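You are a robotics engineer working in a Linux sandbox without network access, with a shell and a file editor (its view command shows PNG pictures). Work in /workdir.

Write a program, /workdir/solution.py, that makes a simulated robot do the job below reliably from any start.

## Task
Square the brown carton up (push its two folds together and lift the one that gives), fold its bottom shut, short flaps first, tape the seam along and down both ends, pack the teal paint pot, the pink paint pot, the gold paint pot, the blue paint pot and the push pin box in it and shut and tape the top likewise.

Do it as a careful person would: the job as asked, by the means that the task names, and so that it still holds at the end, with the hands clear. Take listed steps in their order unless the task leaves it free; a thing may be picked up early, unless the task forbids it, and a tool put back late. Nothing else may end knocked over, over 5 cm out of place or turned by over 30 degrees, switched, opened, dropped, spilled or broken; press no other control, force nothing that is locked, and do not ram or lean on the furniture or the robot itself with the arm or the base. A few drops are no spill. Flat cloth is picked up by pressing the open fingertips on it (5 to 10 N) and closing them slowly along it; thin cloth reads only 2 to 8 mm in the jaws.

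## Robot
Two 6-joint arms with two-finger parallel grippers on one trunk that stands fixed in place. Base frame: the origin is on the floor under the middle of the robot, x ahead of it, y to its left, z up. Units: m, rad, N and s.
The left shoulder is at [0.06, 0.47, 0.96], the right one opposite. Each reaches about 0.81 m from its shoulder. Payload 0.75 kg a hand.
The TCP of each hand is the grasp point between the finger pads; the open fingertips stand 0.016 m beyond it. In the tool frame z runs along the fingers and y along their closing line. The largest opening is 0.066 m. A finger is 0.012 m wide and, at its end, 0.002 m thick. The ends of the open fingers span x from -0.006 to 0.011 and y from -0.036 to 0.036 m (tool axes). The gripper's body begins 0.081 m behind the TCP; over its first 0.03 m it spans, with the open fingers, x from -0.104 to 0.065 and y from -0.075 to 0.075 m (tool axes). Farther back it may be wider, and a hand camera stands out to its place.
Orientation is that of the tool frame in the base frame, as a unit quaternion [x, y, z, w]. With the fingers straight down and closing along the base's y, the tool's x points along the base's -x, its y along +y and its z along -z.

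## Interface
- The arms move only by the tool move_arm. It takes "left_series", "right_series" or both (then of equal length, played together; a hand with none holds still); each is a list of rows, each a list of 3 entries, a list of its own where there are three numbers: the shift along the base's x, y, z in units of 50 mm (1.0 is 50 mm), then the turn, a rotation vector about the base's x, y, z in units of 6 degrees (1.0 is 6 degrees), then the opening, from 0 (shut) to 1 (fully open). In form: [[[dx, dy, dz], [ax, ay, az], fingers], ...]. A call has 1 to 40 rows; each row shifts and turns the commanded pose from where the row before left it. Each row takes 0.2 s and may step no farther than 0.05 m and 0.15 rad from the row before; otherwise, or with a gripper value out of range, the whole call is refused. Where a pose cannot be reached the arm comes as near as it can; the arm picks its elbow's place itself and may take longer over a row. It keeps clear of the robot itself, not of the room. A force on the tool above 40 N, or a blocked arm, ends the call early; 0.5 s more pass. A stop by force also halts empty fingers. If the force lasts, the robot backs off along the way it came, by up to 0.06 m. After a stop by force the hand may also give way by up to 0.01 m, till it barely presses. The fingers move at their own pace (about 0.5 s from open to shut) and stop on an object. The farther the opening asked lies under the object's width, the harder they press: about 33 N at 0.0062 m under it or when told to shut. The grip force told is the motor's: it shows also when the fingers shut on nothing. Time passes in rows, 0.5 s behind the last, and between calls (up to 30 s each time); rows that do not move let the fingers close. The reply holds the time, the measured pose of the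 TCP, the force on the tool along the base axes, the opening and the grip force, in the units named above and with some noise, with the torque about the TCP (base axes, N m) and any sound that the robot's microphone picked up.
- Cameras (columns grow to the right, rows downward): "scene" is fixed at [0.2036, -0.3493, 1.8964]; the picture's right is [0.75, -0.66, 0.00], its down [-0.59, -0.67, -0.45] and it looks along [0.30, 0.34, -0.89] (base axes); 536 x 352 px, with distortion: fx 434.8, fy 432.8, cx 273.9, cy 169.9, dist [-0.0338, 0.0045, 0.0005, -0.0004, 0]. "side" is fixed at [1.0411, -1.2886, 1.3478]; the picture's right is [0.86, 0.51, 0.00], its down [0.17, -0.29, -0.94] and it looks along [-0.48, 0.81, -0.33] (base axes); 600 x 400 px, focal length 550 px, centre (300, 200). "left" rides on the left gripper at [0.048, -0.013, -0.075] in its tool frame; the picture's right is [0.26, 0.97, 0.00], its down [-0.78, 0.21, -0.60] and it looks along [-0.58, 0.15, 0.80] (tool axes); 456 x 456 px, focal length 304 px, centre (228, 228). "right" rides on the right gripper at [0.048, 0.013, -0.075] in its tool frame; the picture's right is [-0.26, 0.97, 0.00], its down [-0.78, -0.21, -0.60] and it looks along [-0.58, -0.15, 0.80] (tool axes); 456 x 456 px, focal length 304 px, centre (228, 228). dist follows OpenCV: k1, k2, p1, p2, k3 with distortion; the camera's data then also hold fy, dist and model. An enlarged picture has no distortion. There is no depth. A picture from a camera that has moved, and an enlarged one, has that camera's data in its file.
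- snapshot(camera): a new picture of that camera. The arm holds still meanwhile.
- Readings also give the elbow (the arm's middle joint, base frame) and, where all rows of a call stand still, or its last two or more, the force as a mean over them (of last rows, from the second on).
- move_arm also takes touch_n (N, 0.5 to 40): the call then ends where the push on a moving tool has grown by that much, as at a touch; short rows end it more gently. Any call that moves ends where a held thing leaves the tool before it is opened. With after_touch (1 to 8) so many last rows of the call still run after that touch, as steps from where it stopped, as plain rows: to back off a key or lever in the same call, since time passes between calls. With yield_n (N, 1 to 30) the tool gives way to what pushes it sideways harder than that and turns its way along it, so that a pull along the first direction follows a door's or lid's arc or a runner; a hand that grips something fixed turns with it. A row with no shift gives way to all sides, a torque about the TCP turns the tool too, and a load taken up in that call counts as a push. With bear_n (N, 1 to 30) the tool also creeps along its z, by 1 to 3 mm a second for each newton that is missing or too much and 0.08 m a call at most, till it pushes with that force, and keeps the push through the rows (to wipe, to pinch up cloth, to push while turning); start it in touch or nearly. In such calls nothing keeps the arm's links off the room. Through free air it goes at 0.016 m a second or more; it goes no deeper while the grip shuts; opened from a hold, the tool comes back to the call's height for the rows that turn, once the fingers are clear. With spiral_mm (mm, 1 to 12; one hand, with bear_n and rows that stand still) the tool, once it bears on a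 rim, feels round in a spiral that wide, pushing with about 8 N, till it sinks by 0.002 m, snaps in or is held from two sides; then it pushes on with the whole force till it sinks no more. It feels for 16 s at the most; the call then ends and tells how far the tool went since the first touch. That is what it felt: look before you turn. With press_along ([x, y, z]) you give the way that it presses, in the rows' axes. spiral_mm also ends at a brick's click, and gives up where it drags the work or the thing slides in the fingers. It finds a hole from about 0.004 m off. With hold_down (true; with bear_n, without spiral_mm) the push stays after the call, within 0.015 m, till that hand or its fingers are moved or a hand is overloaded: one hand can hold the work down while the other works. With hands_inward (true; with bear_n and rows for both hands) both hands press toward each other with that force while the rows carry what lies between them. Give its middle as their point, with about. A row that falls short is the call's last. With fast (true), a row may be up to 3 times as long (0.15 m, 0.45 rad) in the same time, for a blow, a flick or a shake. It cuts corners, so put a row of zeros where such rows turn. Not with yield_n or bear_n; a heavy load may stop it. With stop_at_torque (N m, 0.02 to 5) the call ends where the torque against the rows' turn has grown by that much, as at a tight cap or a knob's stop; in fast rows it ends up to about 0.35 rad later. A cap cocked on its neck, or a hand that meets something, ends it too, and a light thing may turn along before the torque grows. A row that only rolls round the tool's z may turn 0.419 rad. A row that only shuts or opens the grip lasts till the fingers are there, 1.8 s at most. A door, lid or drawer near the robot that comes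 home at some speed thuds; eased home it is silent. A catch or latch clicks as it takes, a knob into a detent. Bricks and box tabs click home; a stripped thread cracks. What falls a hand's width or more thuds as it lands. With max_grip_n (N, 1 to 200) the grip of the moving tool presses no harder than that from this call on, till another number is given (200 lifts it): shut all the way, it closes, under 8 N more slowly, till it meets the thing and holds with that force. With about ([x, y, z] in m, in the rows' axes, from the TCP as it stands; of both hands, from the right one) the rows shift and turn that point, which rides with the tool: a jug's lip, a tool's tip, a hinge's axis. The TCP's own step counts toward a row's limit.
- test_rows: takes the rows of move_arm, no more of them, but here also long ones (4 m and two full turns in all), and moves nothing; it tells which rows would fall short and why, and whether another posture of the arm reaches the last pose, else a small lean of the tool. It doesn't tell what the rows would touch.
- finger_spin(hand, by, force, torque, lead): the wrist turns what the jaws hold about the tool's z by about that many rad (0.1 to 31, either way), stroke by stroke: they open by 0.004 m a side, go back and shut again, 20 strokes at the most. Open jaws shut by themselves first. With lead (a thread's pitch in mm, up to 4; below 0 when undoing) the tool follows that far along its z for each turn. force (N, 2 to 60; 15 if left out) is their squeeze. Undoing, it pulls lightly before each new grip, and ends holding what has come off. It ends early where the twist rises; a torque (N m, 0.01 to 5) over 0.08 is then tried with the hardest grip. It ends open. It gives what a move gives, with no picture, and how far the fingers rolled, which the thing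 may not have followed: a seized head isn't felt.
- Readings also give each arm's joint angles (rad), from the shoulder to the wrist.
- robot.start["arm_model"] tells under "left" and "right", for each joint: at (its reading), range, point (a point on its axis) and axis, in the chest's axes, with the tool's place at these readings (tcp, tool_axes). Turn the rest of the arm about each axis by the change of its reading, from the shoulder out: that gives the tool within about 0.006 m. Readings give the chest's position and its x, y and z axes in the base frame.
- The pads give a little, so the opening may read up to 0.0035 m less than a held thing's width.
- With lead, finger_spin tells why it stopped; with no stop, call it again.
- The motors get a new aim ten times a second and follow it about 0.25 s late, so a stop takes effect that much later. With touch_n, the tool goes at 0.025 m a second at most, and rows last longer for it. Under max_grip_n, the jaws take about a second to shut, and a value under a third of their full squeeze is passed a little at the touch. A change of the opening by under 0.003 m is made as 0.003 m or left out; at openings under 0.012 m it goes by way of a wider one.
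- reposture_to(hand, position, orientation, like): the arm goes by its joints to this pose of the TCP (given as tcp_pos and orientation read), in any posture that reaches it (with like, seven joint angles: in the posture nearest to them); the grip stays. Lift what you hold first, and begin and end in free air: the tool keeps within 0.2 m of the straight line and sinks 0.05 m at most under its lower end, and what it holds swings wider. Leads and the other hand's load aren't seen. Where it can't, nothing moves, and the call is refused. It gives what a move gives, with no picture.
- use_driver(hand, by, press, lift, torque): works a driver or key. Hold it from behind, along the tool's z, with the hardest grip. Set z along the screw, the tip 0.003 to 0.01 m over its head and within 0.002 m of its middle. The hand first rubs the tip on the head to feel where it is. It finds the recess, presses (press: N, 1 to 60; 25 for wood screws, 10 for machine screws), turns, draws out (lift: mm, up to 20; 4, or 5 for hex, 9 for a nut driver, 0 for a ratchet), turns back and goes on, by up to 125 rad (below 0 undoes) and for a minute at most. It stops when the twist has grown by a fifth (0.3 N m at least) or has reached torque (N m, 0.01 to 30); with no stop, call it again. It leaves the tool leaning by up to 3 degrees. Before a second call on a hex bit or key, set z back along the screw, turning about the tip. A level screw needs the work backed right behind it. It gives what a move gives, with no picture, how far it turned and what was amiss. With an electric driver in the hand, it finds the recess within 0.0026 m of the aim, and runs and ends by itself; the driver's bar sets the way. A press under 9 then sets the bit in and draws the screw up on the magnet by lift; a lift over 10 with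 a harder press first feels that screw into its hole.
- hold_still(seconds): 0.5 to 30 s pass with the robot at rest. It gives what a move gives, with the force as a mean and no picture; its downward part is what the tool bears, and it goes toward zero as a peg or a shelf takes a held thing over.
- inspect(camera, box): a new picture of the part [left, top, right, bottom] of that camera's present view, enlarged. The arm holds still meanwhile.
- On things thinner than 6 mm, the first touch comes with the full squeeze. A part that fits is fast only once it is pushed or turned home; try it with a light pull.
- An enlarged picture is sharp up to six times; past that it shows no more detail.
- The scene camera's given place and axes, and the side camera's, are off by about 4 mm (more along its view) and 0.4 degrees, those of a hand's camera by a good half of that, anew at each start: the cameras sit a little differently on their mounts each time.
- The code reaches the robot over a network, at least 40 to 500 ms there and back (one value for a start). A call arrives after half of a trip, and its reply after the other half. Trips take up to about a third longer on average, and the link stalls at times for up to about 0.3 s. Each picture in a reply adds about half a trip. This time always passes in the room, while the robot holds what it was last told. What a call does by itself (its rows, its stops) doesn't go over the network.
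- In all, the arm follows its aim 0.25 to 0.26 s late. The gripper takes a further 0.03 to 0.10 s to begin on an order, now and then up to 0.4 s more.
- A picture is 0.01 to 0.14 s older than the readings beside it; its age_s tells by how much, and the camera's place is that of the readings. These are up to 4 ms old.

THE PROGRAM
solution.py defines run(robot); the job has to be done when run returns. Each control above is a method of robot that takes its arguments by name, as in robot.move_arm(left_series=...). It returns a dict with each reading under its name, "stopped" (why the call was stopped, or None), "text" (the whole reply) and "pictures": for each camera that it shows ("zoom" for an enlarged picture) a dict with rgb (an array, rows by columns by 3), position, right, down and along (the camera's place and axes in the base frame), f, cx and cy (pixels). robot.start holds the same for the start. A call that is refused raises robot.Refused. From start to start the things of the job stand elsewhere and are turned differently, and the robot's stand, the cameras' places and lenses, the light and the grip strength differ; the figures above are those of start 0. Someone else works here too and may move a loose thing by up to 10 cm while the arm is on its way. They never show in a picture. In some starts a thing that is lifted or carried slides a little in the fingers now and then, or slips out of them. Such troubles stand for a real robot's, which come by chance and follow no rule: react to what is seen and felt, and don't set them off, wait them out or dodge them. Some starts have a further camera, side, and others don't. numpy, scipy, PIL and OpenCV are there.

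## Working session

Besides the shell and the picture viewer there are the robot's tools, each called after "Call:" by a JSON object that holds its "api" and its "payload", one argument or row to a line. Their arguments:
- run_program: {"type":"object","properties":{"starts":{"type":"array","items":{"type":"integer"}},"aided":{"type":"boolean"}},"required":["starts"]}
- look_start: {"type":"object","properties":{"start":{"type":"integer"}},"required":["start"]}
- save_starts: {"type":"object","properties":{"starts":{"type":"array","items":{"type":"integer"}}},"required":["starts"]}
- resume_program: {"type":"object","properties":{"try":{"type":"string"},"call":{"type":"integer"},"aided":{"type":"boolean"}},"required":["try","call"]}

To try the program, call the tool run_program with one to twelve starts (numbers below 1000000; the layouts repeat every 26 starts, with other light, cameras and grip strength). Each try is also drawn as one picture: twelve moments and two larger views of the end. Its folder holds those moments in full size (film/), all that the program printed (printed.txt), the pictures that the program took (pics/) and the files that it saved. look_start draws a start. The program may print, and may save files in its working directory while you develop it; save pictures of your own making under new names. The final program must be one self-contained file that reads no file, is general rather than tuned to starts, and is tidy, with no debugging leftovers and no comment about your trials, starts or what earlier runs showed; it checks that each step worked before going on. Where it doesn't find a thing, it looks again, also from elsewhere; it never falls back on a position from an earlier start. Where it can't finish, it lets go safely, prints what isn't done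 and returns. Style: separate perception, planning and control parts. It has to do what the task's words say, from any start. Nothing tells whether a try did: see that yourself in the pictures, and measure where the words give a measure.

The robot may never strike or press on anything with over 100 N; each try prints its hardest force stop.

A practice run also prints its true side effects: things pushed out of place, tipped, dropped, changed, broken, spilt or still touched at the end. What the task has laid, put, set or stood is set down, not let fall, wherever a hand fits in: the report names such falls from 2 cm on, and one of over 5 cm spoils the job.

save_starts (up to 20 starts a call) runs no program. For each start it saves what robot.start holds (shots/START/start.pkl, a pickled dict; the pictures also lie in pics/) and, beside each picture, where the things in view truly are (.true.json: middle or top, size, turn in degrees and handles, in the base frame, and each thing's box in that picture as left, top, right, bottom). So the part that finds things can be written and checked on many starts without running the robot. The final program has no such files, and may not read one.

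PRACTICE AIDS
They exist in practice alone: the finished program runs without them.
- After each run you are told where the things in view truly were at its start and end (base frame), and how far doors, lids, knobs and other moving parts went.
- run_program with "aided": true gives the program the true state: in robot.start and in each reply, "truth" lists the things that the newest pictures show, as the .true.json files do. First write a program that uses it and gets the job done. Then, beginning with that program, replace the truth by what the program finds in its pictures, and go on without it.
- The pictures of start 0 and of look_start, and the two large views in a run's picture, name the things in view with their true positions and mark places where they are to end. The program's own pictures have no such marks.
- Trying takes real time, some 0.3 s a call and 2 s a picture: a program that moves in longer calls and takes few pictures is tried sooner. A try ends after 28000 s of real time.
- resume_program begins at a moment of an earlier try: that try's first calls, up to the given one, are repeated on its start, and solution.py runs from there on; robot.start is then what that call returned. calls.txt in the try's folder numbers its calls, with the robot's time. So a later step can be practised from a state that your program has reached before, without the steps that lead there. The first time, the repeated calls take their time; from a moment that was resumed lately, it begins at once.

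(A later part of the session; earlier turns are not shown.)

```bash
cd /workdir && cat src/h_worker.py src/i_items.py; cat dev/harness.py; cat dev/t8.py; cat tools/b.sh
```

```text
# ======================================================================================
# Control: getting about, and keeping track of things
# ======================================================================================

TURNS = {CARTON: degrees(-60, 61, 5), GUN: degrees(-180, 180, 10), LEAFLET: degrees(-12, 13, 3), PINS: degrees(-90, 90, 12)}
TABLE_MIDDLE, TABLE_REACH = (0.53, 0.0), (0.31, 0.68)


class Worker:
    """Moves the arms clear of what is known, and keeps that knowledge up to date."""

    def __init__(self, robot):
        self.rig, self.world = Rig(robot), World()
        self.left, self.right = self.arms = self.rig.left, self.rig.right

    @property
    def carton(self):
        return self.world[CARTON]

    def around(self, *without):
        """The boxes of all that stands about, which leaves out what the hands hold."""
        return self.world.boxes(*without, *(arm.held for arm in self.arms))

    def room(self, arm, opening=None, touching=(), without=(), beside=None):
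        """What an arm has to keep clear of; `beside` are the balls of the other arm, unless that is to be left out."""
        return Room(arm.linkage, max(arm.opening, arm.width) if opening is None else opening,
                    self.around(*without), beside, arm.load, touching)

    def plan(self, arm, ways, opening=None, touching=(), without=(), beside=None, least=0.003, rolls=EITHER_ROLL):
        """The best of some ways for an arm."""
        way = best_way(self.room(arm, opening, touching, without, beside), ways, arm.goal, least, rolls)
        if way is None:
            raise NoWay(f"the {arm.hand} hand has no way to go")
        return way

    def plan_both(self, ways, openings, touching=(), without=(), rolls=EITHER_ROLL):
        """The best ways for the two arms to follow together; `ways(hand)` gives those to choose from."""
        rooms = [self.room(arm, opening, touching, without) for arm, opening in zip(self.arms, np.broadcast_to(openings, 2))]
        pair = best_pair(rooms, [ways(hand) for hand in HANDS], [arm.goal for arm in self.arms], rolls=rolls)
        if pair is None:
            raise NoWay("the two hands have no ways to go together")
        return dict(zip(self.arms, pair))

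    def travel(self, arm, goal, opening=None):
        """Takes an arm through free air to joint readings or to a pose."""
        goal = arm.linkage.joints([goal])[0] if isinstance(goal, Pose) else goal
        if opening is not None:
            arm.opening = opening
        way = Route(self.room(arm, beside=self.rig.other(arm).balls), arm.goal, goal).find()
        track = [a + (b - a) * (1 - math.cos(t)) / 2 for a, b in zip(way, way[1:])
                 for t in np.linspace(0, np.pi, int(np.abs((b - a) * (1.3, 1.3, 1.3, 1, 1, 0.8)).max() / 0.08) + 4)[1:]]
        arm.bias = np.zeros(6)
        self.rig.play({arm: track}, {arm: NO_PUSH})

    def park(self, *arms):
        for arm in arms or self.arms:
            goal = arm.linkage.joints([Pose((0.3, math.copysign(0.62, SHOULDER[arm.hand][1]), 1.05), tool_axes(-UP, EY))])[0]
            if np.abs(goal - arm.goal).max() > 0.05:
                self.travel(arm, goal)

    def glance(self, arm, point, distance=0.3, lean=0.4, axis=-UP, seed=0):
        """A view of a point from the nearest fit place of a hand's camera, or None."""
        q = viewpoints(self.room(arm, FULL_OPENING, beside=self.rig.other(arm).balls), arm.mount, point, distance, 300, lean, axis, seed)
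        if not len(q):
            return None
        self.travel(arm, q[Route.span(q, arm.goal).argmin()], FULL_OPENING)
        return self.rig.hand_view(arm)

    def spot(self, view, name, middle=TABLE_MIDDLE, reach=TABLE_REACH):
        """Looks for a thing, lying as it was delivered, in a view. Gives whether it was found."""
        thing, match = locate(view, as_delivered(name, self.world.table), middle, reach, TURNS.get(name, (0,)))
        if match > (0.5 if name in (CARTON, LEAFLET) + POTS else 0.35):
            thing, fit = measure([view], thing, self.around(name), thing.slips(0.008, 0.08))
            if fit.share > 0.45 or name == LEAFLET:
                self.world.put(thing)
                return True
        return False

    def search(self, name):
        """Finds a thing with the scene camera, or else with the hands' cameras from above several parts of the table."""
        if self.spot(self.rig.scene_view(), name):
            return
        side = self.world[name].pose.p[1] if name in self.world.things else -1 if name in (GUN,) + POTS[2:] else 1
        places = [vec(x, y, self.world.table) for x in (0.42, 0.62) for y in (-0.45, -0.18, 0.18, 0.45)]
        for place in sorted(places, key=lambda p: abs(p[1] - np.clip(side, -0.45, 0.45))):
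            arm = self.left if place[1] > 0 else self.right
            view = self.glance(arm, place, 0.42, 0.25)
            if view is not None and self.spot(view, name, place[:2], (0.25, 0.25)):
                return
        raise Trouble(f"the {name} cannot be found")

    def survey(self):
        """Finds the carton, learns the arms' and cameras' errors on it, then finds everything else."""
        self.spot(self.rig.scene_view(), LEAFLET, (0.68, 0), (0.14, 0.3))
        self.rig.anchor()
        self.park()
        self.rig.gains.clear()
        for attempt in range(3):
            self.search(CARTON)
            if self.learn_errors(attempt):
                break
        else:
            raise Trouble("the cameras do not agree on the carton's place")
        view = self.rig.scene_view()
        self.spot(view, LEAFLET, (0.68, 0), (0.14, 0.3))
        for name in [name for name in ITEMS + (GUN,) if not self.spot(view, name)]:
            self.search(name)

    def learn_errors(self, seed):
        carton, shots = self.world[CARTON], []
        for arm in self.arms:
            room = self.room(arm)
            places = viewpoints(room, arm.mount, carton.pose.p, 0.375, 600, seed=seed)
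            places = places[room.balls(places)[0][..., 2].min(1) > self.world.table + 0.11]
            for q in spread_out(places, 5, arm.goal):
                self.travel(arm, q)
                shots.append((self.rig.hand_view(arm), arm.hand, arm.q, arm.mount))
            self.park(arm)
        (carton, table, scene_error, linkages), fit = calibrate(carton, self.world.table, self.rig.scene_view(carton.pose.p, 0.3), shots)
        print(f"calibrated: {fit.share:.0%} of {fit.seen} edge points agree")
        if fit.share < 0.75:
            return False
        self.world.table, self.rig.scene_error = table, scene_error
        self.world.put(carton)
        for arm in self.arms:
            arm.linkage = linkages[arm.hand]
        return True

    def recognise(self, views, guesses, reach, corner=0.0, flaps=None):
        """Fits a thing to views, as the best of some guesses, else sought within a reach of them. Gives whether it was found."""
        name = guesses[0].name
        for seeking in (False, True):
            if seeking:
                turns = degrees(-40, 41, 10) if name not in POTS else (0,)
                guesses = [max((locate(view, guess, guess.pose.p[:2], (reach, reach), turns) for view in views), key=lambda found: found[1])[0]
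                           for guess in guesses]
            fits = [measure(views, guess, self.around(name), guess.slips(0.008, 0.08), corner, flaps) for guess in guesses]
            thing, fit = max(fits, key=lambda found: found[1].share)
            if fit.share > (0.6 if name == CARTON else 0.5) and fit.seen > 12:
                self.world.put(thing)
                return True
        return False

    def look_again(self, name, *arms, corner=0.0, flaps=None, or_else=()):
        """Measures a thing anew with some hands' cameras from where they are, and finds it again if it has gone.

        `corner` and `flaps` tell how far these may have changed on the carton; `or_else` are other states it may be in.
        """
        guesses, views = [self.world[name], *or_else], [self.rig.hand_view(arm) for arm in arms]
        place = guesses[0].pose.p
        if name == CARTON or not arms:
            views.append(self.rig.scene_view(place, 0.3))
        if self.recognise(views, guesses, 0.14, corner, flaps):
            return self.world[name]
        self.park()
        if not self.recognise([self.rig.scene_view(place, 0.4)], guesses, 0.14, corner, flaps):
            if name == CARTON:
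                raise Trouble("the carton is not as it should be")
            self.search(name)
        return self.world[name]

    def look_round(self):
        """Notes which of the small things on the table have been moved."""
        view = self.rig.scene_view()
        for name in [name for name in ITEMS + (GUN,) if name not in self.world.packed]:
            if not self.recognise([view], [self.world[name]], 0.14) and bare_table(view, self.world[name].pose.p[None])[0]:
                self.search(name)

    def look_inside(self, arm, name):
        """Measures a thing in the carton from straight above."""
        for seed in range(3):
            view = self.glance(arm, self.carton.floor.p, 0.3 + 0.03 * seed, 0.08, seed=seed)
            if view is not None and self.recognise([view], [self.world[name]], 0.1):
                return
        raise Trouble(f"the {name} cannot be seen in the carton")

    def approach(self, name, plan, openings, **loose):
        """Brings hands to the beginnings of their ways to a thing, and gives the rest of these ways.

        `plan()` gives a way for each arm from what is known; it is asked again after a look from close by.
        """
        ways = plan()
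        for _ in range(5):
            for (arm, way), opening in zip(ways.items(), np.broadcast_to(openings, 2)):
                self.travel(arm, way[0], float(opening))
            self.look_again(name, *ways, **loose)
            ways = plan()
            if all(Route.span(arm.goal, arm.linkage.joints(way[:1])[0]) < 0.12 for arm, way in ways.items()):
                self.rig.follow({arm: way[:1] for arm, way in ways.items()})
                self.rig.settle(*ways)
                return {arm: way[1:] for arm, way in ways.items()}
        raise Trouble(f"the {name} does not keep its place")


# ======================================================================================
# Control: handling the pots and the pin box
# ======================================================================================

ITEM_GRIP = 25


class Handler(Worker):
    """Takes, carries and sets down the things that are to be packed."""

    def persist(self, what, done, attempt, tries=3):
        """Makes attempts at a step until it is done."""
        for _ in range(tries):
            if done():
                return
            try:
                attempt()
            except Trouble as trouble:
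                print(f"trouble with {what}: {trouble}")
                self.back_off()
        if not done():
            raise Trouble(f"{what} did not work")

    def back_off(self):
        """Sets down what is held, lets go of all else and takes the hands away."""
        self.rig.press({arm: NO_PUSH for arm in self.arms})
        lost = [arm.held for arm in self.arms if arm.held and not fits_in(arm.held, arm.width)]
        for arm in self.arms:
            if arm.held in lost:
                arm.unload()
            if not arm.held:
                self.rig.grip({arm: min(arm.width + 0.012, FULL_OPENING)})
                with contextlib.suppress(Trouble):
                    self.rig.follow({arm: [backed(arm.target, 0.05)]})
        for arm in self.arms:
            if arm.held:
                with contextlib.suppress(Trouble):
                    self.rig.shift(arm, UP * 0.04)
                self.put_back(arm)
        self.park()
        for name in lost:
            self.look_again(name)

    def arm_for(self, name):
        return self.left if self.world[name].pose.p[1] > -0.03 else self.right

    def take(self, arm, name, grip):
        """Goes from above a thing to the pose `grip` and shuts the fingers on it."""
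        self.rig.follow({arm: [grip]}, 0.012)
        self.rig.settle(arm)
        self.rig.grip({arm: 0}, ITEM_GRIP)
        hold = arm.pose.inverse() @ self.world[name].pose
        arm.take_up(name, hold.shifted(-EY * hold.p[1]))
        arm.check_hold()

    def look_at_load(self, arm):
        """Measures how a thing lies in a hand."""
        arm.check_hold()
        thing = Thing(arm.held, arm.pose @ arm.hold)
        thing, fit = measure([self.rig.hand_view(arm)], thing, [], thing.slips_in(arm.pose, 0.005, 0.1))
        if fit.share > 0.5:
            arm.take_up(arm.held, arm.pose.inverse() @ thing.pose)

    def release(self, arm, opening, height):
        """Opens the fingers, and notes that what they held now stands at a height."""
        arm.check_hold()
        pose = arm.pose @ arm.hold
        self.world.put(Thing(arm.held, Pose.on_level(*pose.p[:2], height, pose.yaw)))
        self.rig.grip({arm: opening})
        arm.unload()

    def spots_for(self, arm, name, view, keep_clear):
        """Free spots for a thing, nearest to its last place on the table first."""
        thing = self.world[name]
        spots = free_spots(thing, arm.hand, self.around(name)[2:], keep_clear)
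        return spots[bare_table(view, spots) | (np.linalg.norm(spots - thing.pose.p, axis=1) < 0.06)]

    def put_back(self, arm):
        """Sets what a hand holds down on the table."""
        spots = self.spots_for(arm, arm.held, self.rig.scene_view(), WORK_SPACE)
        above, down, clear = self.plan(arm, setting_ways(spots[:12], arm.hold), FULL_OPENING, ["table"], rolls=AS_GIVEN)
        self.travel(arm, above)
        self.rig.follow({arm: [down]}, 0.008, pushes={arm: -UP * 1.5})
        self.release(arm, FULL_OPENING, self.world.table)
        self.rig.follow({arm: [clear]}, pushes={arm: NO_PUSH})

    def shift_item(self, name, keep_clear):
        """Carries a thing, just clear of the table, to the nearest free spot outside some boxes."""
        arm, view = self.arm_for(name), self.rig.scene_view()

        def plan():
            thing, others, spots = self.world[name], self.around(name)[2:], self.spots_for(arm, name, view, keep_clear)
            room = self.room(arm, FULL_OPENING, ["table"], [name])
            for lean in degrees(0, 61, 12):
                down = best_way(room.carrying(NO_LOAD), grasp_ways(thing, lean), arm.goal)
                if down:
                    load = filling(thing.changed(down[-1].inverse() @ thing.pose).boxes())
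                    away = best_way(room.carrying(load), shifting_ways(thing, down[-1], spots, others), arm.goal, rolls=AS_GIVEN)
                    if away:
                        return {arm: down + away}
            raise Trouble(f"the {name} cannot be moved")

        grip, lifted, over, end, clear = self.approach(name, plan, FULL_OPENING)[arm]
        self.take(arm, name, grip)
        self.rig.follow({arm: [lifted, over, end]})
        self.release(arm, FULL_OPENING, self.world.table)
        self.rig.follow({arm: [clear]})
        self.look_again(name, arm)

    def clear_space(self, keep_clear):
        """Sets aside all things that stand on the table within some boxes."""
        def outside(name):
            return name in self.world.packed or Boxes(keep_clear).distance(self.world[name].pose.p + UP * 0.02).min() > 0.03

        self.park()
        self.look_round()
        for name in sorted(ITEMS, key=lambda name: -abs(self.world[name].pose.p[1])):
            self.persist(f"setting the {name} aside", lambda: outside(name), lambda: self.shift_item(name, keep_clear), 4)


# ---------------------------------------------------------------- development harness
import builtins, glob, io, pickle, time, traceback
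np.set_printoptions(precision=3, suppress=True, linewidth=200)
CALLS = [0]; TRUE = {}; REC = []; JOB = [None]
def print(*a):
    with open('log.txt', 'a') as f: builtins.print(f'#{CALLS[0]}', *a, file=f)
def mm(v): return ' '.join(f'{x*1e3:.1f}' for x in np.ravel(v))
def m0(v): return ' '.join(f'{x*1e3:.0f}' for x in np.ravel(v))
def dg(v): return ' '.join(f'{math.degrees(x):.1f}' for x in np.ravel(v))
def angles():
    t = TRUE.get('brown carton inside', {})
    return 'TRUE ' + ' '.join(n.split()[2][0] + n.split()[3][0].upper() + f"={t['now']:.0f}" for n, t in sorted(TRUE.items()) if 'now' in t and t['fresh'] and abs(t['now']) > 1 and 'back wall' not in n)
class Spy:
    def __init__(s, r): s._r = r; s.start = r.start; s.Refused = r.Refused
    def __getattr__(s, n):
        f = getattr(s._r, n)
        def g(**kw):
            CALLS[0] += 1; r = f(**kw)
            if 'truth' in r:
                for t in TRUE.values(): t['fresh'] = False
                TRUE.update({t['name']: {**t, 'fresh': True} for t in r['truth']})
            ex = [l for l in r['text'].split('\n') if l.startswith('heard')]
            if ex or r.get('stopped'): print('   ', *ex, r.get('stopped') or '')
            if n == 'move_arm' and JOB[0]:
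                for a in JOB[0].arms:
                    if a.hand + '_series' in kw:
                        a.read(r); REC.append((CALLS[0], a.hand, a.goal, a.q, a.nominal.joints([a.aim])[0], a.heading, a.push, a.force, r[a.hand + '_wrist_torque'], len(kw[a.hand + '_series'])))
                        if VERBOSE[0]:
                            g = a.target.gap_to(a.pose)
                            print('     ', a.hand[0], 'p', ' '.join(f'{x*1e3:.0f}' for x in a.pose.p), '| off', mm(g[:3]), '|', dg(g[3:]), '| push', a.push.round(0), 'F', a.force.round(0), 'w', mm(a.width))
                if VERBOSE[0] > 1: print('     ', angles())
            return r
        return g
VERBOSE = [0]
class P(pickle.Pickler):
    def persistent_id(s, o):
        if isinstance(o, Spy): return 'robot'
        if isinstance(o, type) and globals().get(o.__name__) is o: return o.__name__
class U(pickle.Unpickler):
    def persistent_load(s, i): return s.robot if i == 'robot' else globals()[i]
def checkpoint(job, tag):
    with open(f'cp_{tag}_{CALLS[0]}.pkl', 'wb') as f: P(f).dump((job, TRUE))
    print('== checkpoint', tag, '|', angles())
def restore(robot, run, tag):
    f = sorted(glob.glob(f'/workdir/runs/{run}*/cp_{tag}_*.pkl'))[0]
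    u = U(open(f, 'rb')); u.robot = robot; job, t = u.load(); TRUE.update(t); CALLS[0] = int(f.split('_')[-1][:-4]); return job
TNAME = {GUN: 'red tape gun', CARTON: 'brown carton', LEAFLET: 'carton leaflet'}
def compare(thing):
    t = TRUE.get(TNAME.get(thing.name, thing.name))
    if thing.name == CARTON:
        fl = ' '.join(w[0] + 'TB'[e > 0] + f'={math.degrees(a):.0f}' for (w, e), a in sorted(thing.flaps.items()) if abs(a) > .02)
        f = thing.wall_frame('front')
        return f'EST corner {dg(thing.corner)} {fl} front {mm(f.p)} yaw {dg(f.yaw)} | {angles()} front {t and (t["centre"], t["yaw"], t["tilt"])}'
    return f'EST {thing.name} {mm(thing.pose.p)} yaw {dg(thing.pose.yaw)} TRUE {t and (t["centre"], t["yaw"], t["tilt"], t["fresh"])}'
_measure = measure
def measure(views, thing, *a, **k):
    out, fit = _measure(views, thing, *a, **k)
    print('   measure', f'share {fit.share:.2f} of {fit.seen}', compare(out))
    if DRAW[0] > 1:
        with open(f'm_{CALLS[0]:03d}_{thing.name[:4]}.pkl', 'wb') as f: P(f).dump((views, thing, a, k, TRUE))
    if DRAW[0]:
        for i, v in enumerate(views):
            im = np.clip(v.rgb[..., ::-1] * 300, 0, 255).astype('uint8').copy()
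            o = Outline(v, v.pose, Boxes(out.boxes() + [Box(b.name, b.pose, b.half, None, b.drum) for b in a[0]]))
            if len(o.index):
                for p, inner, d, c in zip(o.pixels, o.inner, *o.search(v, np.full(len(o.index), 4.))):
                    cv2.circle(im, tuple(int(round(x * 8)) for x in p), 10, ((255, 128, 0) if inner else (0, 255, 0)) if abs(d) < 2 and c > .15 else (0, 0, 255), -1, cv2.LINE_AA, 3)
            cv2.imwrite(f'fit_{CALLS[0]:03d}_{thing.name[:4]}{i}.png', im)
    return out, fit
DRAW = [1]
def side(job, point, radius, cam='side'):
    P0 = job.rig.pics.get(cam)
    if P0 is None: return
    v = View(P0, camera_pose(P0)); px, d = v.project(vec(*point)); k = radius * v.focal / d
    job.rig.robot.inspect(camera=cam, box=[int(x) for x in (*np.clip(px - k, 0, v.size - 20), *np.clip(px + k, 20, v.size))])
def run(robot):
    robot = Spy(robot); t0 = time.process_time()
    if RESUME: job = restore(robot, *RESUME)
    else:
        job = Job(robot); job.rig.pics = {k: v for k, v in robot.start['pictures'].items() if k in ('side', 'scene')}
    JOB[0] = job
    try: trial(job)
    except Exception: print(traceback.format_exc())
    print('end, cpu', round(time.process_time() - t0, 1), angles()); pickle.dump(REC, open('rec.pkl', 'wb'))
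angles_ = angles
side_ = side
def gun_truth(G0):
    from scipy.optimize import least_squares
    t = TRUE['red tape gun']; c = vec(*t['centre']); hd = vec(*t['handles'][0]) - c
    def res(v):
        G = turn(v) @ G0
        return np.r_[(G @ [-.0931, -.0176, 0] - hd) / .0006, (math.degrees(math.acos(np.clip(G[2, 2], -1, 1))) - t['tilt']) / .4, wrap(math.atan2(G[1, 0], G[0, 0]) - rad(t['yaw'])) * math.hypot(G[0, 0], G[1, 0]) / .006, v * .5]
    return Pose(c, turn(least_squares(res, np.zeros(3)).x) @ G0)
def gun_true_(job, seam=None):
    if not TRUE.get('red tape gun', {}).get('fresh'): return ''
    est = job.right.pose @ job.right.hold; g = gun_truth(est.R); h = g.inverse() @ job.right.pose
    out = f'| hold {mm(h.p)} rot {dg(rotvec_of(h.R @ np.diag([1., -1, -1])))}'
    if seam:
        t = TRUE['brown carton']; yaw = rad(t['yaw']); c = vec(*t['centre']); f = Pose.on_level(*c + heading(yaw + np.pi / 2) * (HALF_WIDTH + BOARD / 2) + UP * (LONG_HINGE + BOARD / 2), yaw)
        if np.linalg.norm(f.p - seam.frame.p) > .05: f = Pose.on_level(*c - heading(yaw + np.pi / 2) * (HALF_WIDTH + BOARD / 2) + UP * (LONG_HINGE + BOARD / 2), yaw)
        out = f'| T {m0(f.inverse()(g(ROLLER)))} psi {math.degrees(math.atan2(-g.R[:, 0] @ seam.frame.R[:, 0], -g.R[2, 0])):.0f} C {m0(f.p[:2])} {t["yaw"]:.0f}'
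    else: out += f' EST {mm(job.right.hold.inverse().p)} rot {dg(rotvec_of(job.right.hold.inverse().R @ np.diag([1., -1, -1])))}'
    return out
def _wrap(cls, name, after=None, before=None):
    f = getattr(cls, name)
    def g(self, *a, **k):
        if before: before(self, *a, **k)
        r = f(self, *a, **k)
        if after: after(self, r, *a, **k)
        return r
    setattr(cls, name, g)
def _short(a): return ' '.join(x if isinstance(x, str) else x.hand if isinstance(x, Arm) else '' for x in a)
for _n in 'lay_straight open_out stand_up steer fold_pair fold_long_flaps press_shut roll_over put_in nudge shift_item take_gun tape_stroke put_back back_off search set_roller'.split():
    _wrap(Job, _n, before=lambda s, *a, _n=_n, **k: print('>', _n, _short(a), '|', angles()))
_wrap(Job, 'tape_holds', after=lambda s, r, arm: print('tape_holds', arm.hand, r))
_wrap(Job, 'take_gun', after=lambda s, r: print('gun taken', mm(s.right.width), gun_true_(s)))
_wrap(Job, 'look_at_gun', after=lambda s, r, *a: print('gun seen', r, gun_true_(s)))
_wrap(Job, 'look_at_load', after=lambda s, r, arm: print('hold', mm(arm.hold.p), dg(rotvec_of(arm.hold.R)), mm(arm.width), TRUE.get(arm.held, {}).get('tilt')))
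_wrap(Rig, 'drive', after=lambda s, r, *a: print('     drive', mm(r), [round(float(np.linalg.norm(a.push)), 1) for a in s.arms.values()], angles(), TRUE.get('brown carton', {}).get('centre')))
def _follow(s, r, ways, *a, **k):
    job = JOB[0]
    if s.right in ways and s.right.held == GUN and 'brown carton' in TRUE and (np.any(s.right.push) or k.get('pushes')):
        seam = Seam(job.carton)
        if np.linalg.norm(s.right.pose(s.right.contact) - seam.frame.p) < .17:
            print('     tape', m0(seam.frame.inverse()(s.right.pose(s.right.contact))), m0(s.right.width), gun_true_(job, seam))
    elif len(ways) == 2 and np.any(s.left.push) and np.any(s.right.push) and sys._getframe(2).f_code.co_name in ('squeeze', 'roll_over'):
        t = TRUE.get('brown carton', {})
        print('     span', mm(np.linalg.norm(s.right.pose.p - s.left.pose.p) - np.linalg.norm(s.right.target.p - s.left.target.p)), angles(), t.get('centre'), t.get('tilt'))
import sys
_wrap(Rig, 'follow', after=_follow)
TAGS = 'surveyed square bottom btaped over packed top done'.split()
def all_steps(job, first=0, last=8):
    for k, (what, step) in list(enumerate(job.steps()))[first:last]:
        t0 = time.process_time()
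        try: step()
        except Trouble:
            print('FAILED', what, traceback.format_exc()); job.back_off(); return
        print('done:', what, 'cpu', round(time.process_time() - t0)); checkpoint(job, TAGS[k])
RESUME=('120_startXX','bottom')
DATA=[]
def grab(job,tag):
    views=[job.rig.hand_view(job.left),job.rig.hand_view(job.right),job.rig.scene_view(job.right.pose(job.right.hold((.07,0,0))),.22)]
    r=job.right; DATA.append((tag,views,r.pose,r.hold,job.carton,job.around(),gun_truth((r.pose@r.hold).R),dict(TRUE)))
    with open('gunviews.pkl','wb') as f: P(f).dump(DATA)
def trial(job):
    DRAW[0]=0
    _wrap(Job,'roll_tape',before=lambda s,seam,a,b: a==Seam.CAUGHT and grab(s,'caught'),after=lambda s,r,seam,a,b: b>0 and grab(s,'end'))
    _wrap(Job,'look_at_gun',after=lambda s,r,*a: a and grab(s,'free'))
    _wrap(Rig,'touch_down',after=lambda s,r,a: print('touched',mm(a.pose.p[2]),a.force))
    job.take_gun(); checkpoint(job,'gun')
    job.tape_stroke(); job.put_back(job.right)
#!/bin/bash
# build a development version: b.sh trialfile
cd /workdir; cat src/*.py dev/harness.py dev/$1.py > solution.py; python3 -m py_compile solution.py && python3 -m pyflakes solution.py 2>/dev/null | grep -v redefinition; true
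```

```bash
cd /workdir && ls runs | tail -12; grep -v measure runs/121_start8/log.txt | cut -c1-150 | head -90; cat tools/lat.py
```

```text
115_start4
116_start4
117_start4
118_start4
119_start4
120_start0
120_start1
120_start10
120_start13
120_start7
120_start8
121_start8
#268 > take_gun  | TRUE bB=50 bT=1 fB=53 fT=2 lB=88 lT=-1 lW=89 rB=88
#280 touched 756.3 [-0.5  0.   9.2]
#285 gun taken 19.2 | hold -53.8 -10.6 -16.8 rot 8.5 -40.9 -3.4 EST -55.0 -18.0 -19.0 rot 0.0 -42.0 0.0
#285 == checkpoint gun | TRUE bB=50 bT=1 fB=53 lB=88 lT=-1 lW=89 rB=88
#285 > tape_stroke  | TRUE bB=50 bT=1 fB=53 lB=88 lT=-1 lW=89 rB=88
#289 gun seen True | hold -56.0 -20.1 -30.0 rot 6.0 -41.4 -2.0 EST -56.8 -17.5 -26.0 rot 0.7 -40.4 -0.6
#304 > set_roller    | TRUE bB=90 fB=90 fT=2 lB=90 lT=-1 lW=89 rB=90
#305      tape 129 -1 -70 19 | T 133 4 -70 psi 1 C 428 -52 -25
#307      tape 103 1 -63 20 | T 122 3 -67 psi -2 C 428 -52 -25
#308     heard: rip 
#308      tape 114 1 -44 21 | T 126 -3 -47 psi -6 C 428 -52 -25
#309      tape 114 1 -30 22 | T 124 -3 -34 psi -7 C 428 -52 -25
#310      tape 116 -0 -17 23 | T 124 -7 -21 psi -8 C 428 -52 -25
#311     heard: rip 
#311      tape 117 1 -8 23 | T 123 -9 -12 psi -9 C 428 -52 -25
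#311 > set_roller    | TRUE bB=90 fB=90 fT=2 lB=90 lT=-1 lW=89 rB=90
#312      tape 143 -5 1 19 | T 123 -11 -5 psi -5 C 428 -52 -25
#313     heard: rip 
#314     heard: rip 
#314      tape 103 4 17 19 | T 78 -1 12 psi -4 C 428 -52 -25
#315     heard: rip 
#315      tape 78 1 13 19 | T 52 -4 12 psi -3 C 428 -52 -25
#316     heard: rip 
#316      tape 59 1 12 19 | T 33 -3 12 psi -4 C 428 -52 -25
#317      tape 48 0 13 19 | T 20 -4 12 psi -4 C 428 -52 -25
#328     heard: rip 
#328      tape 30 0 13 19 | T 1 -2 12 psi -7 C 428 -52 -25
#329     heard: rip 
#329      tape 13 0 15 19 | T -13 -4 12 psi -13 C 428 -52 -25
#330     heard: rip 
#330      tape -3 1 15 19 | T -27 -5 12 psi -19 C 428 -52 -25
#331     heard: rip 
#331      tape -18 1 12 19 | T -40 -5 12 psi -24 C 428 -52 -25
#332      tape -32 0 14 19 | T -52 -8 13 psi -29 C 428 -52 -25
#333     heard: rip 
#333      tape -46 1 13 20 | T -65 -9 12 psi -35 C 428 -52 -25
#334     heard: rip 
#334      tape -62 2 12 20 | T -76 -11 13 psi -44 C 428 -52 -25
#335      tape -80 0 9 22 | T -89 -14 14 psi -54 C 428 -52 -25
#336      tape -104 0 6 22 | T -116 -18 5 psi -60 C 428 -52 -25
#339 > set_roller    | TRUE bB=90 fB=90 lB=90 lW=89 rB=90 rW=89
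#340      tape -113 -1 18 19 | T -108 -25 22 psi -60 C 428 -52 -25
#342      tape -114 -4 -22 20 | T -125 -44 -28 psi -63 C 428 -52 -25
#343      tape -113 -5 -36 22 | T -125 -52 -47 psi -61 C 428 -52 -25
#344      tape -114 -4 -52 22 | T -126 -56 -69 psi -58 C 428 -52 -25
#348     heard: snap 
#348      tape -117 -3 -63 22 | T -127 -56 -76 psi -44 C 428 -52 -25
#352 > put_back right | TRUE bB=90 bT=1 fB=90 lB=90 lW=89 rB=90 rW=89
#355 gun seen False | hold -55.1 -15.2 -24.2 rot -6.4 -36.7 2.7 EST -39.0 -9.9 -26.5 rot 2.4 -40.4 4.2
#361 Traceback (most recent call last):
  File "solution.py", line 2449, in run
    try: trial(job)
         ~~~~~^^^^^
  File "solution.py", line 2518, in trial
    job.tape_stroke(); job.put_back(job.right)
                       ~~~~~~~~~~~~^^^^^^^^^^^
  File "solution.py", line 2475, in g
    r = f(self, *a, **k)
  File "solution.py", line 2231, in put_back
    self.rig.grip({arm: GUN_OPENING})
    ~~~~~~~~~~~~~^^^^^^^^^^^^^^^^^^^^
  File "solution.py", line 1495, in grip
    self.play({arm: [arm.goal] * 2 for arm in openings}, max_grip_n=force)
    ~~~~~~~~~^^^^^^^^^^^^^^^^^^^^^^^^^^^^^^^^^^^^^^^^^^^^^^^^^^^^^^^^^^^^^
  File "solution.py", line 1417, in play
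    raise Blocked(reply["stopped"] or short[0])

#361 end, cpu 2.6 TRUE bB=90 bT=1 fB=90 lB=90 lW=89 rB=90 rW=89
import sys,glob,re
import numpy as np
for d in sorted(sum((glob.glob(f'/workdir/runs/{r}*') for r in sys.argv[1:]),[])):
    S=[]
    for l in open(d+'/log.txt'):
        if '> tape_stroke' in l: S.append([])
        m=re.match(r'#\d+\s+tape (\S+) (\S+) (\S+) (\S+) \| T (\S+) (\S+) (\S+) psi (\S+) C \S+ \S+ (\S+)',l)
        if m and S:
            v=[float(x) for x in m.groups()]; s=-1 if v[8]>90 else 1; S[-1].append((v[0],v[1],v[2],v[4]*s,v[5]*s,v[6],v[7],v[3]))
    for s in S:
        s=np.array(s)
        if len(s)<8: continue
        x,z=s[:,3],s[:,5]; out=f'{d[-11:]:12s}'
        for m in (np.arange(len(s))==0,(x>100)&(z<-5)&(np.arange(len(s))>0),(x>25)&(z>5),(abs(x)<=25)&(z>5),(x<-25)&(x>-70)&(z>5),(x<=-70)&(z>5)&(z<15),(x<-100)&(z<-5)&(s[:,6]<-57)):
            out+=f' | {s[m,1].mean():3.0f} {(s[m,4]-s[m,1]).mean():3.0f} ={s[m,4][np.abs(s[m,4]).argmax()]:3.0f}' if m.any() else ' |             '
        print(out)
```

```bash
cd /workdir && cat src/b_things.py; cat src/d_finding.py
```

```text
# ======================================================================================
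# The things of the job
# ======================================================================================

USUAL_TABLE = 0.74                  # a first guess of the table's height
BOARD = 0.0034                      # thickness of the card
HALF_LENGTH, HALF_WIDTH = 0.105, 0.075
LONG_HINGE, SHORT_HINGE = 0.048, 0.044
FLAP, SLOT = 0.076, 0.003
WALLS = ("front", "right", "back", "left")
LONG_WALLS, SHORT_WALLS = ("front", "back"), ("left", "right")
BOTTOM, TOP = 1, -1

POTS = ("teal paint pot", "pink paint pot", "gold paint pot", "blue paint pot")
PINS, GUN, LEAFLET, CARTON = "push pin box", "tape gun", "leaflet", "carton"
ITEMS = POTS + (PINS,)
GUN_MIDDLE, ROLLER, ROLLER_RADIUS = 0.029, vec(0.1415, -0.0505, 0), 0.012
LEAN = Pose(R=turn_about(1, 0.49))


def drum(x, y, radius, low, high, colour=None):
    return Box.between(None, Pose(), (x - radius, y - radius, low), (x + radius, y + radius, high), colour, True)


def cuboid(low, high, colour=None, frame=Pose()):
    return Box.between(None, frame, low, high, colour)


SHAPES = {name: [drum(0, 0, 0.0255, 0.027, 0.0395, name.split()[0]), drum(0, 0, 0.024, 0, 0.027)] for name in POTS}
SHAPES[PINS] = [cuboid((-0.025, -0.0375, 0), (0.025, 0.0375, 0.034), "purple")]
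SHAPES[GUN] = [cuboid((-0.1515, -0.030, -0.016), (-0.0226, -0.008, 0.016), "red"), cuboid((-0.04, -0.028, -0.025), (-0.023, -0.01, -0.016), "red"),
               drum(0.0373, 0.0102, 0.0525, -0.024, 0.024, "tape"), drum(0.0373, 0.0102, 0.034, 0.0238, 0.0252, "hub"),
               cuboid((0.02, -0.0003, -0.024), (0.102, 0.0003, 0.024), "tape", Pose.on_level(0.0839, 0.0344, 0, rad(-62.5))),
               drum(*ROLLER[:2], ROLLER_RADIUS, -0.024, 0.024, "tape"), cuboid((0.134, -0.05, -0.025), (0.152, -0.037, 0.0255)),
               cuboid((-0.04, -0.042, -GUN_MIDDLE), (0.14, 0.005, -0.025))]
SHAPES[LEAFLET] = [cuboid((0, -0.21, 0), (0.002, 0.21, 0.1), "print", LEAN),
                   cuboid((0, -0.21, 0.1), (0.002, 0.21, 0.304), None, LEAN),
                   cuboid((0.004, -0.21, 0), (0.06, 0.21, 0.25), None, LEAN), cuboid((0.1, -0.21, 0), (0.193, 0.21, 0.17))]


def fits_in(name, opening):
    """Whether a gripper's opening is that at which it holds a thing."""
    return 0.016 < opening < 0.028 if name == GUN else 0.042 < opening < 0.056


class Thing:
    """A loose thing of one of the known shapes."""

    def __init__(self, name, pose):
        self.name, self.pose = name, pose

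    def changed(self, pose):
        return Thing(self.name, pose)

    def slid(self, x, y, angle):
        return self.changed(self.pose.moved(vec(x, y, 0, 0, 0, angle)))

    def slips(self, shift, angle):
        """The ways, as rows of six numbers, in which its pose may be off if it has slid and turned on the table."""
        return np.diag([shift, shift, 0, 0, 0, angle])[[0, 1] if self.name in POTS else [0, 1, 5]]

    def slips_in(self, tool, shift, angle):
        """The like for a thing between the fingers."""
        shifts = [np.r_[axis * by, 0, 0, 0] for axis, by in zip(tool.R.T, (shift, shift / 2, shift))]
        return np.array(shifts + [np.r_[np.cross(axis, self.pose.p - tool.p), axis] * by for axis, by in zip(tool.R.T, (0.03, angle, 0.03))])

    def boxes(self):
        return [Box(self.name, self.pose @ part.pose, part.half, part.colour, part.drum) for part in SHAPES[self.name]]


class Carton(Thing):
    """Four walls and eight flaps. Its frame lies in its middle, x along the long walls, z from top to bottom.

    `corner` is the angle between the front and the left wall; a flap's angle is 0 in line with its wall
    and a right angle when shut. Flaps are named (wall, end), the end being BOTTOM or TOP.
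    """

    def __init__(self, pose, corner, flaps=None):
        super().__init__(CARTON, pose)
        self.corner = corner
        self.flaps = dict(flaps or {(wall, end): 0.0 for wall in WALLS for end in (-1, 1)})

    def changed(self, pose=None, corner=None, flaps=None):
        """Lying, it keeps its front wall on the table when its corner changes."""
        pose, corner = pose or self.pose, self.corner if corner is None else corner
        if abs(pose.R[2, 2]) < 0.5:
            pose = pose @ Pose((heading(corner) - heading(self.corner)) * HALF_WIDTH)
        return Carton(pose, corner, {**self.flaps, **(flaps or {})})

    @property
    def upper_end(self):
        return BOTTOM if self.pose.R[2, 2] > 0 else TOP

    @property
    def floor(self):
        """A level frame on the inner bottom flaps of the upright carton."""
        return Pose.on_level(*self.pose((0, 0, SHORT_HINGE - BOARD / 2)), self.pose.yaw)

    def holds(self, thing):
        return np.all(np.abs(self.pose.inverse()(thing.pose.p)[:2]) < (HALF_LENGTH - 0.01, HALF_WIDTH - 0.01))

    def wall_frame(self, wall):
        """In the middle of a wall's inner face: x along it, y inward, z toward the bottom."""
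        slant = heading(self.corner)
        middle, yaw = {"front": (-slant * HALF_WIDTH, 0), "back": (slant * HALF_WIDTH, np.pi),
                           "right": (EX * HALF_LENGTH, self.corner),
                           "left": (-EX * HALF_LENGTH, self.corner + np.pi)}[wall]
        return self.pose @ Pose.on_level(*middle, yaw)

    def flap_frame(self, wall, end, angle=None):
        """In the middle of a flap's hinge: x along the hinge, y toward its inner face, `end` * z along the flap."""
        angle = self.flaps[wall, end] if angle is None else angle
        hinge = LONG_HINGE if wall in LONG_WALLS else SHORT_HINGE
        return self.wall_frame(wall) @ Pose((0, -BOARD / 2, end * hinge), turn_about(0, -end * angle))

    def boxes(self):
        out = []
        for wall in WALLS:
            half, hinge = (HALF_LENGTH, LONG_HINGE) if wall in LONG_WALLS else (HALF_WIDTH, SHORT_HINGE)
            out.append(Box.between(wall, self.wall_frame(wall), (-half, -BOARD, -hinge), (half, 0, hinge), "card"))
            for end in (-1, 1):
                out.append(Box.between((wall, end), self.flap_frame(wall, end), (SLOT - half, -BOARD / 2, 0),
                                       (half - SLOT, BOARD / 2, end * FLAP), "card"))
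        return out


def sprung_back(angle):
    """The angle that a crease keeps after it was bent so far."""
    return math.copysign(0.65 * max(abs(angle) - rad(11), 0), angle)


def flat_carton(x, y, yaw, table, corner=rad(2)):
    """The carton lying on its front wall, whose middle is at x, y; yaw is the way from its left to its right fold."""
    front = Pose.on_level(x, y, table + BOARD, yaw) @ Pose(R=turn_about(0, np.pi / 2))
    return Carton(front @ Pose(heading(corner) * HALF_WIDTH), corner)


def as_delivered(name, table):
    """A thing in the state in which it awaits the robot, put at the origin."""
    if name == CARTON:
        return flat_carton(0, 0, rad(-90), table)
    return Thing(name, Pose((0, 0, table + GUN_MIDDLE * (name == GUN))))


def standing_carton(x, y, yaw, table, corner=np.pi / 2):
    """The carton standing bottom up on its open top flaps."""
    return Carton(Pose.on_level(x, y, table + LONG_HINGE + FLAP, yaw), corner)


def upright_carton(x, y, yaw, table):
    """The carton standing on its shut bottom."""
    pose = Pose.on_level(x, y, table + LONG_HINGE + BOARD / 2, yaw) @ Pose(R=turn_about(0, np.pi))
    return Carton(pose, np.pi / 2, {(wall, end): np.pi / 2 * (end == BOTTOM) for wall in WALLS for end in (BOTTOM, TOP)})


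# ======================================================================================
# Perception: finding and measuring things
# ======================================================================================

def level_grid(low, high, z, cell):
    x, y = np.meshgrid(*(np.arange(a, b + cell / 2, cell) for a, b in zip(low, high)), indexing="ij")
    return np.stack([x, y, np.full_like(x, z)], -1)


def white_balance(view):
    """The gains that give the table top its true colour in a camera's pictures, if this one shows enough of it."""
    points = level_grid((0.3, -0.5), (0.7, 0.5), USUAL_TABLE, 0.01)
    rgb = view.colours_at(view.project(points)[0])
    hue, saturation, brightness = np.moveaxis(cv2.cvtColor(rgb, cv2.COLOR_RGB2HSV), -1, 0)
    bluish = view.shows(points) & (np.abs(hue - 210) < 40) & (saturation > 0.04) & (saturation < 0.55) & (brightness > 0.25)
    return TABLE_RGB / np.median(rgb[bluish], 0) if bluish.sum() > 60 else None


def best_match(view, thing, middle, reach, angles):
    """The thing, slid to within reach (x, y) of a middle and turned by one of the angles, that best matches a picture.

    Also gives how well the poorest of its colours matches, from 0 to 1.
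    """
    thing = thing.slid(*(middle - thing.pose.p[:2]), 0)
    boxes = Boxes(thing.boxes())
    z = np.mean([box.pose.p[2] + np.abs(box.pose.R[2]) @ box.half / 2 for box in boxes.list if box.colour])
    size = (np.linalg.norm(boxes.p - thing.pose.p, axis=1) + np.linalg.norm(boxes.half, axis=1)).max()
    cell = max(0.003, size / 45)
    edge = cell * math.ceil(size / cell + 6)
    patch, field = (level_grid(middle - half, middle + half, z, cell) for half in (edge, edge + reach))
    rgb = view.colours_at(view.project(field)[0])
    likes = {colour: likeness(rgb, colour) for colour in {box.colour for box in boxes.list} - {None}}
    trials = []
    for angle in angles:
        boxes = Boxes(thing.slid(0, 0, angle).boxes())
        hits = boxes.pierced(view.pose.p, patch)
        anything = np.isfinite(hits.min(-1))
        matches = []
        for colour, like in likes.items():
            inside = anything & np.array([box.colour == colour for box in boxes.list])[hits.argmin(-1)]
            rim = (cv2.dilate(np.uint8(inside), np.ones((9, 9), np.uint8)) > 0) & ~anything
            stencil = np.float32(inside / max(inside.sum(), 1) - rim / max(rim.sum(), 1))
            matches.append(cv2.matchTemplate(like, stencil, cv2.TM_CCORR))
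        total = sum(matches)
        at = np.unravel_index(total.argmax(), total.shape)
        trials.append((total[at], thing.slid(*(cell * vec(*at) - reach), angle), min(float(match[at]) for match in matches)))
    return max(trials, key=lambda trial: trial[0])[1:]


def locate(view, thing, middle, reach, angles):
    """Like best_match; the search is repeated close by, as a thing's look depends on its place."""
    thing, _ = best_match(view, thing, vec(*middle), vec(*reach), angles)
    thing, _ = best_match(view, thing, thing.pose.p[:2], vec(0.06, 0.06), vec(*angles) - angles[len(angles) // 2])
    return best_match(view, thing, thing.pose.p[:2], vec(0.02, 0.02), (0, -0.04, 0.04)[:len(angles)])


def measure(views, thing, around, slips, corner=0.0, flaps=None):
    """Fits a thing to pictures. The last three tell how far its pose, its corner and some of its flaps may be off.

    Gives the thing and its Fit. The boxes `around` may hide parts of it.
    """
    flaps = flaps or {}
    plain = [Box(box.name, box.pose, box.half, None, box.drum) for box in around]
    parts = [np.ones(len(slips)), [corner] * (corner > 0), list(flaps.values())] + [[view.wobble] * 3 * (view.wobble > 0) for view in views]

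    def varied(x):
        shares, bend, folds, *turns = np.split(x, np.cumsum([len(part) for part in parts])[:-1])
        pose = thing.pose.moved(shares @ slips)
        cameras = [view.pose.turned(by) if len(by) else view.pose for view, by in zip(views, turns)]
        if thing.name != CARTON:
            return thing.changed(pose), cameras
        return thing.changed(pose, thing.corner + bend.sum(), {flap: thing.flaps[flap] + by for flap, by in zip(flaps, folds)}), cameras

    def model(x):
        moved, cameras = varied(x)
        return Boxes(moved.boxes() + plain), cameras

    spread = np.concatenate(parts)
    fit = Fit(views, model, np.zeros(len(spread)), spread)
    return varied(fit.x)[0], fit


def bare_table(view, spots):
    """Which of some spots have table top all round them."""
    points = spots[:, None] + level_grid((-0.04, -0.04), (0.04, 0.04), 0, 0.01).reshape(-1, 3)
    like = likeness(view.colours_at(view.project(points)[0]), "table")
    return (like * view.shows(points)).mean(1) > 0.75


def tape_shown(view, points, across):
    """Which of some points on the carton have tape on both sides: it is deeper in colour than the card farther out, or gleams."""
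    row = points[:, None] + np.outer((-0.01, 0.01, -0.045, 0.045), across)
    _, saturation, brightness = np.moveaxis(cv2.cvtColor(view.colours_at(view.project(row)[0]), cv2.COLOR_RGB2HSV), -1, 0)
    deeper = saturation[:, :2] > saturation[:, 2:].mean(1, keepdims=True) + 0.06
    gleams = brightness[:, :2] > brightness[:, 2:].max(1, keepdims=True) * 1.15
    return view.shows(row).all(1) & (deeper | gleams).all(1)


def calibrate(carton, table, scene, shots):
    """Fits the flat carton, the table's height and the errors of the scene camera and of both arms to pictures.

    Each shot is a hand's view with that hand, its joint readings and the camera's pose in the tool frame.
    """
    front = carton.wall_frame("front")

    def parts(x):
        return flat_carton(*x[:4]), x[3], x[4:10], {"left": Linkage("left", x[10:25]), "right": Linkage("right", x[25:40])}

    def model(x):
        flat, _, scene_error, linkages = parts(x)
        cameras = [linkages[hand].pose(q) @ mount.moved(linkages[hand].camera_error) for _, hand, q, mount in shots]
        return Boxes(flat.boxes()), [scene.pose.moved(scene_error)] + cameras

    fit = Fit([scene] + [shot[0] for shot in shots], model, np.r_[front.p[:2], front.yaw, table, np.zeros(36)],
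              np.r_[0.012, 0.012, 0.03, 0.01, [0.004] * 3, [0.007] * 3, Linkage.DOUBT, Linkage.DOUBT], rounds=11)
    return parts(fit.x), fit
```

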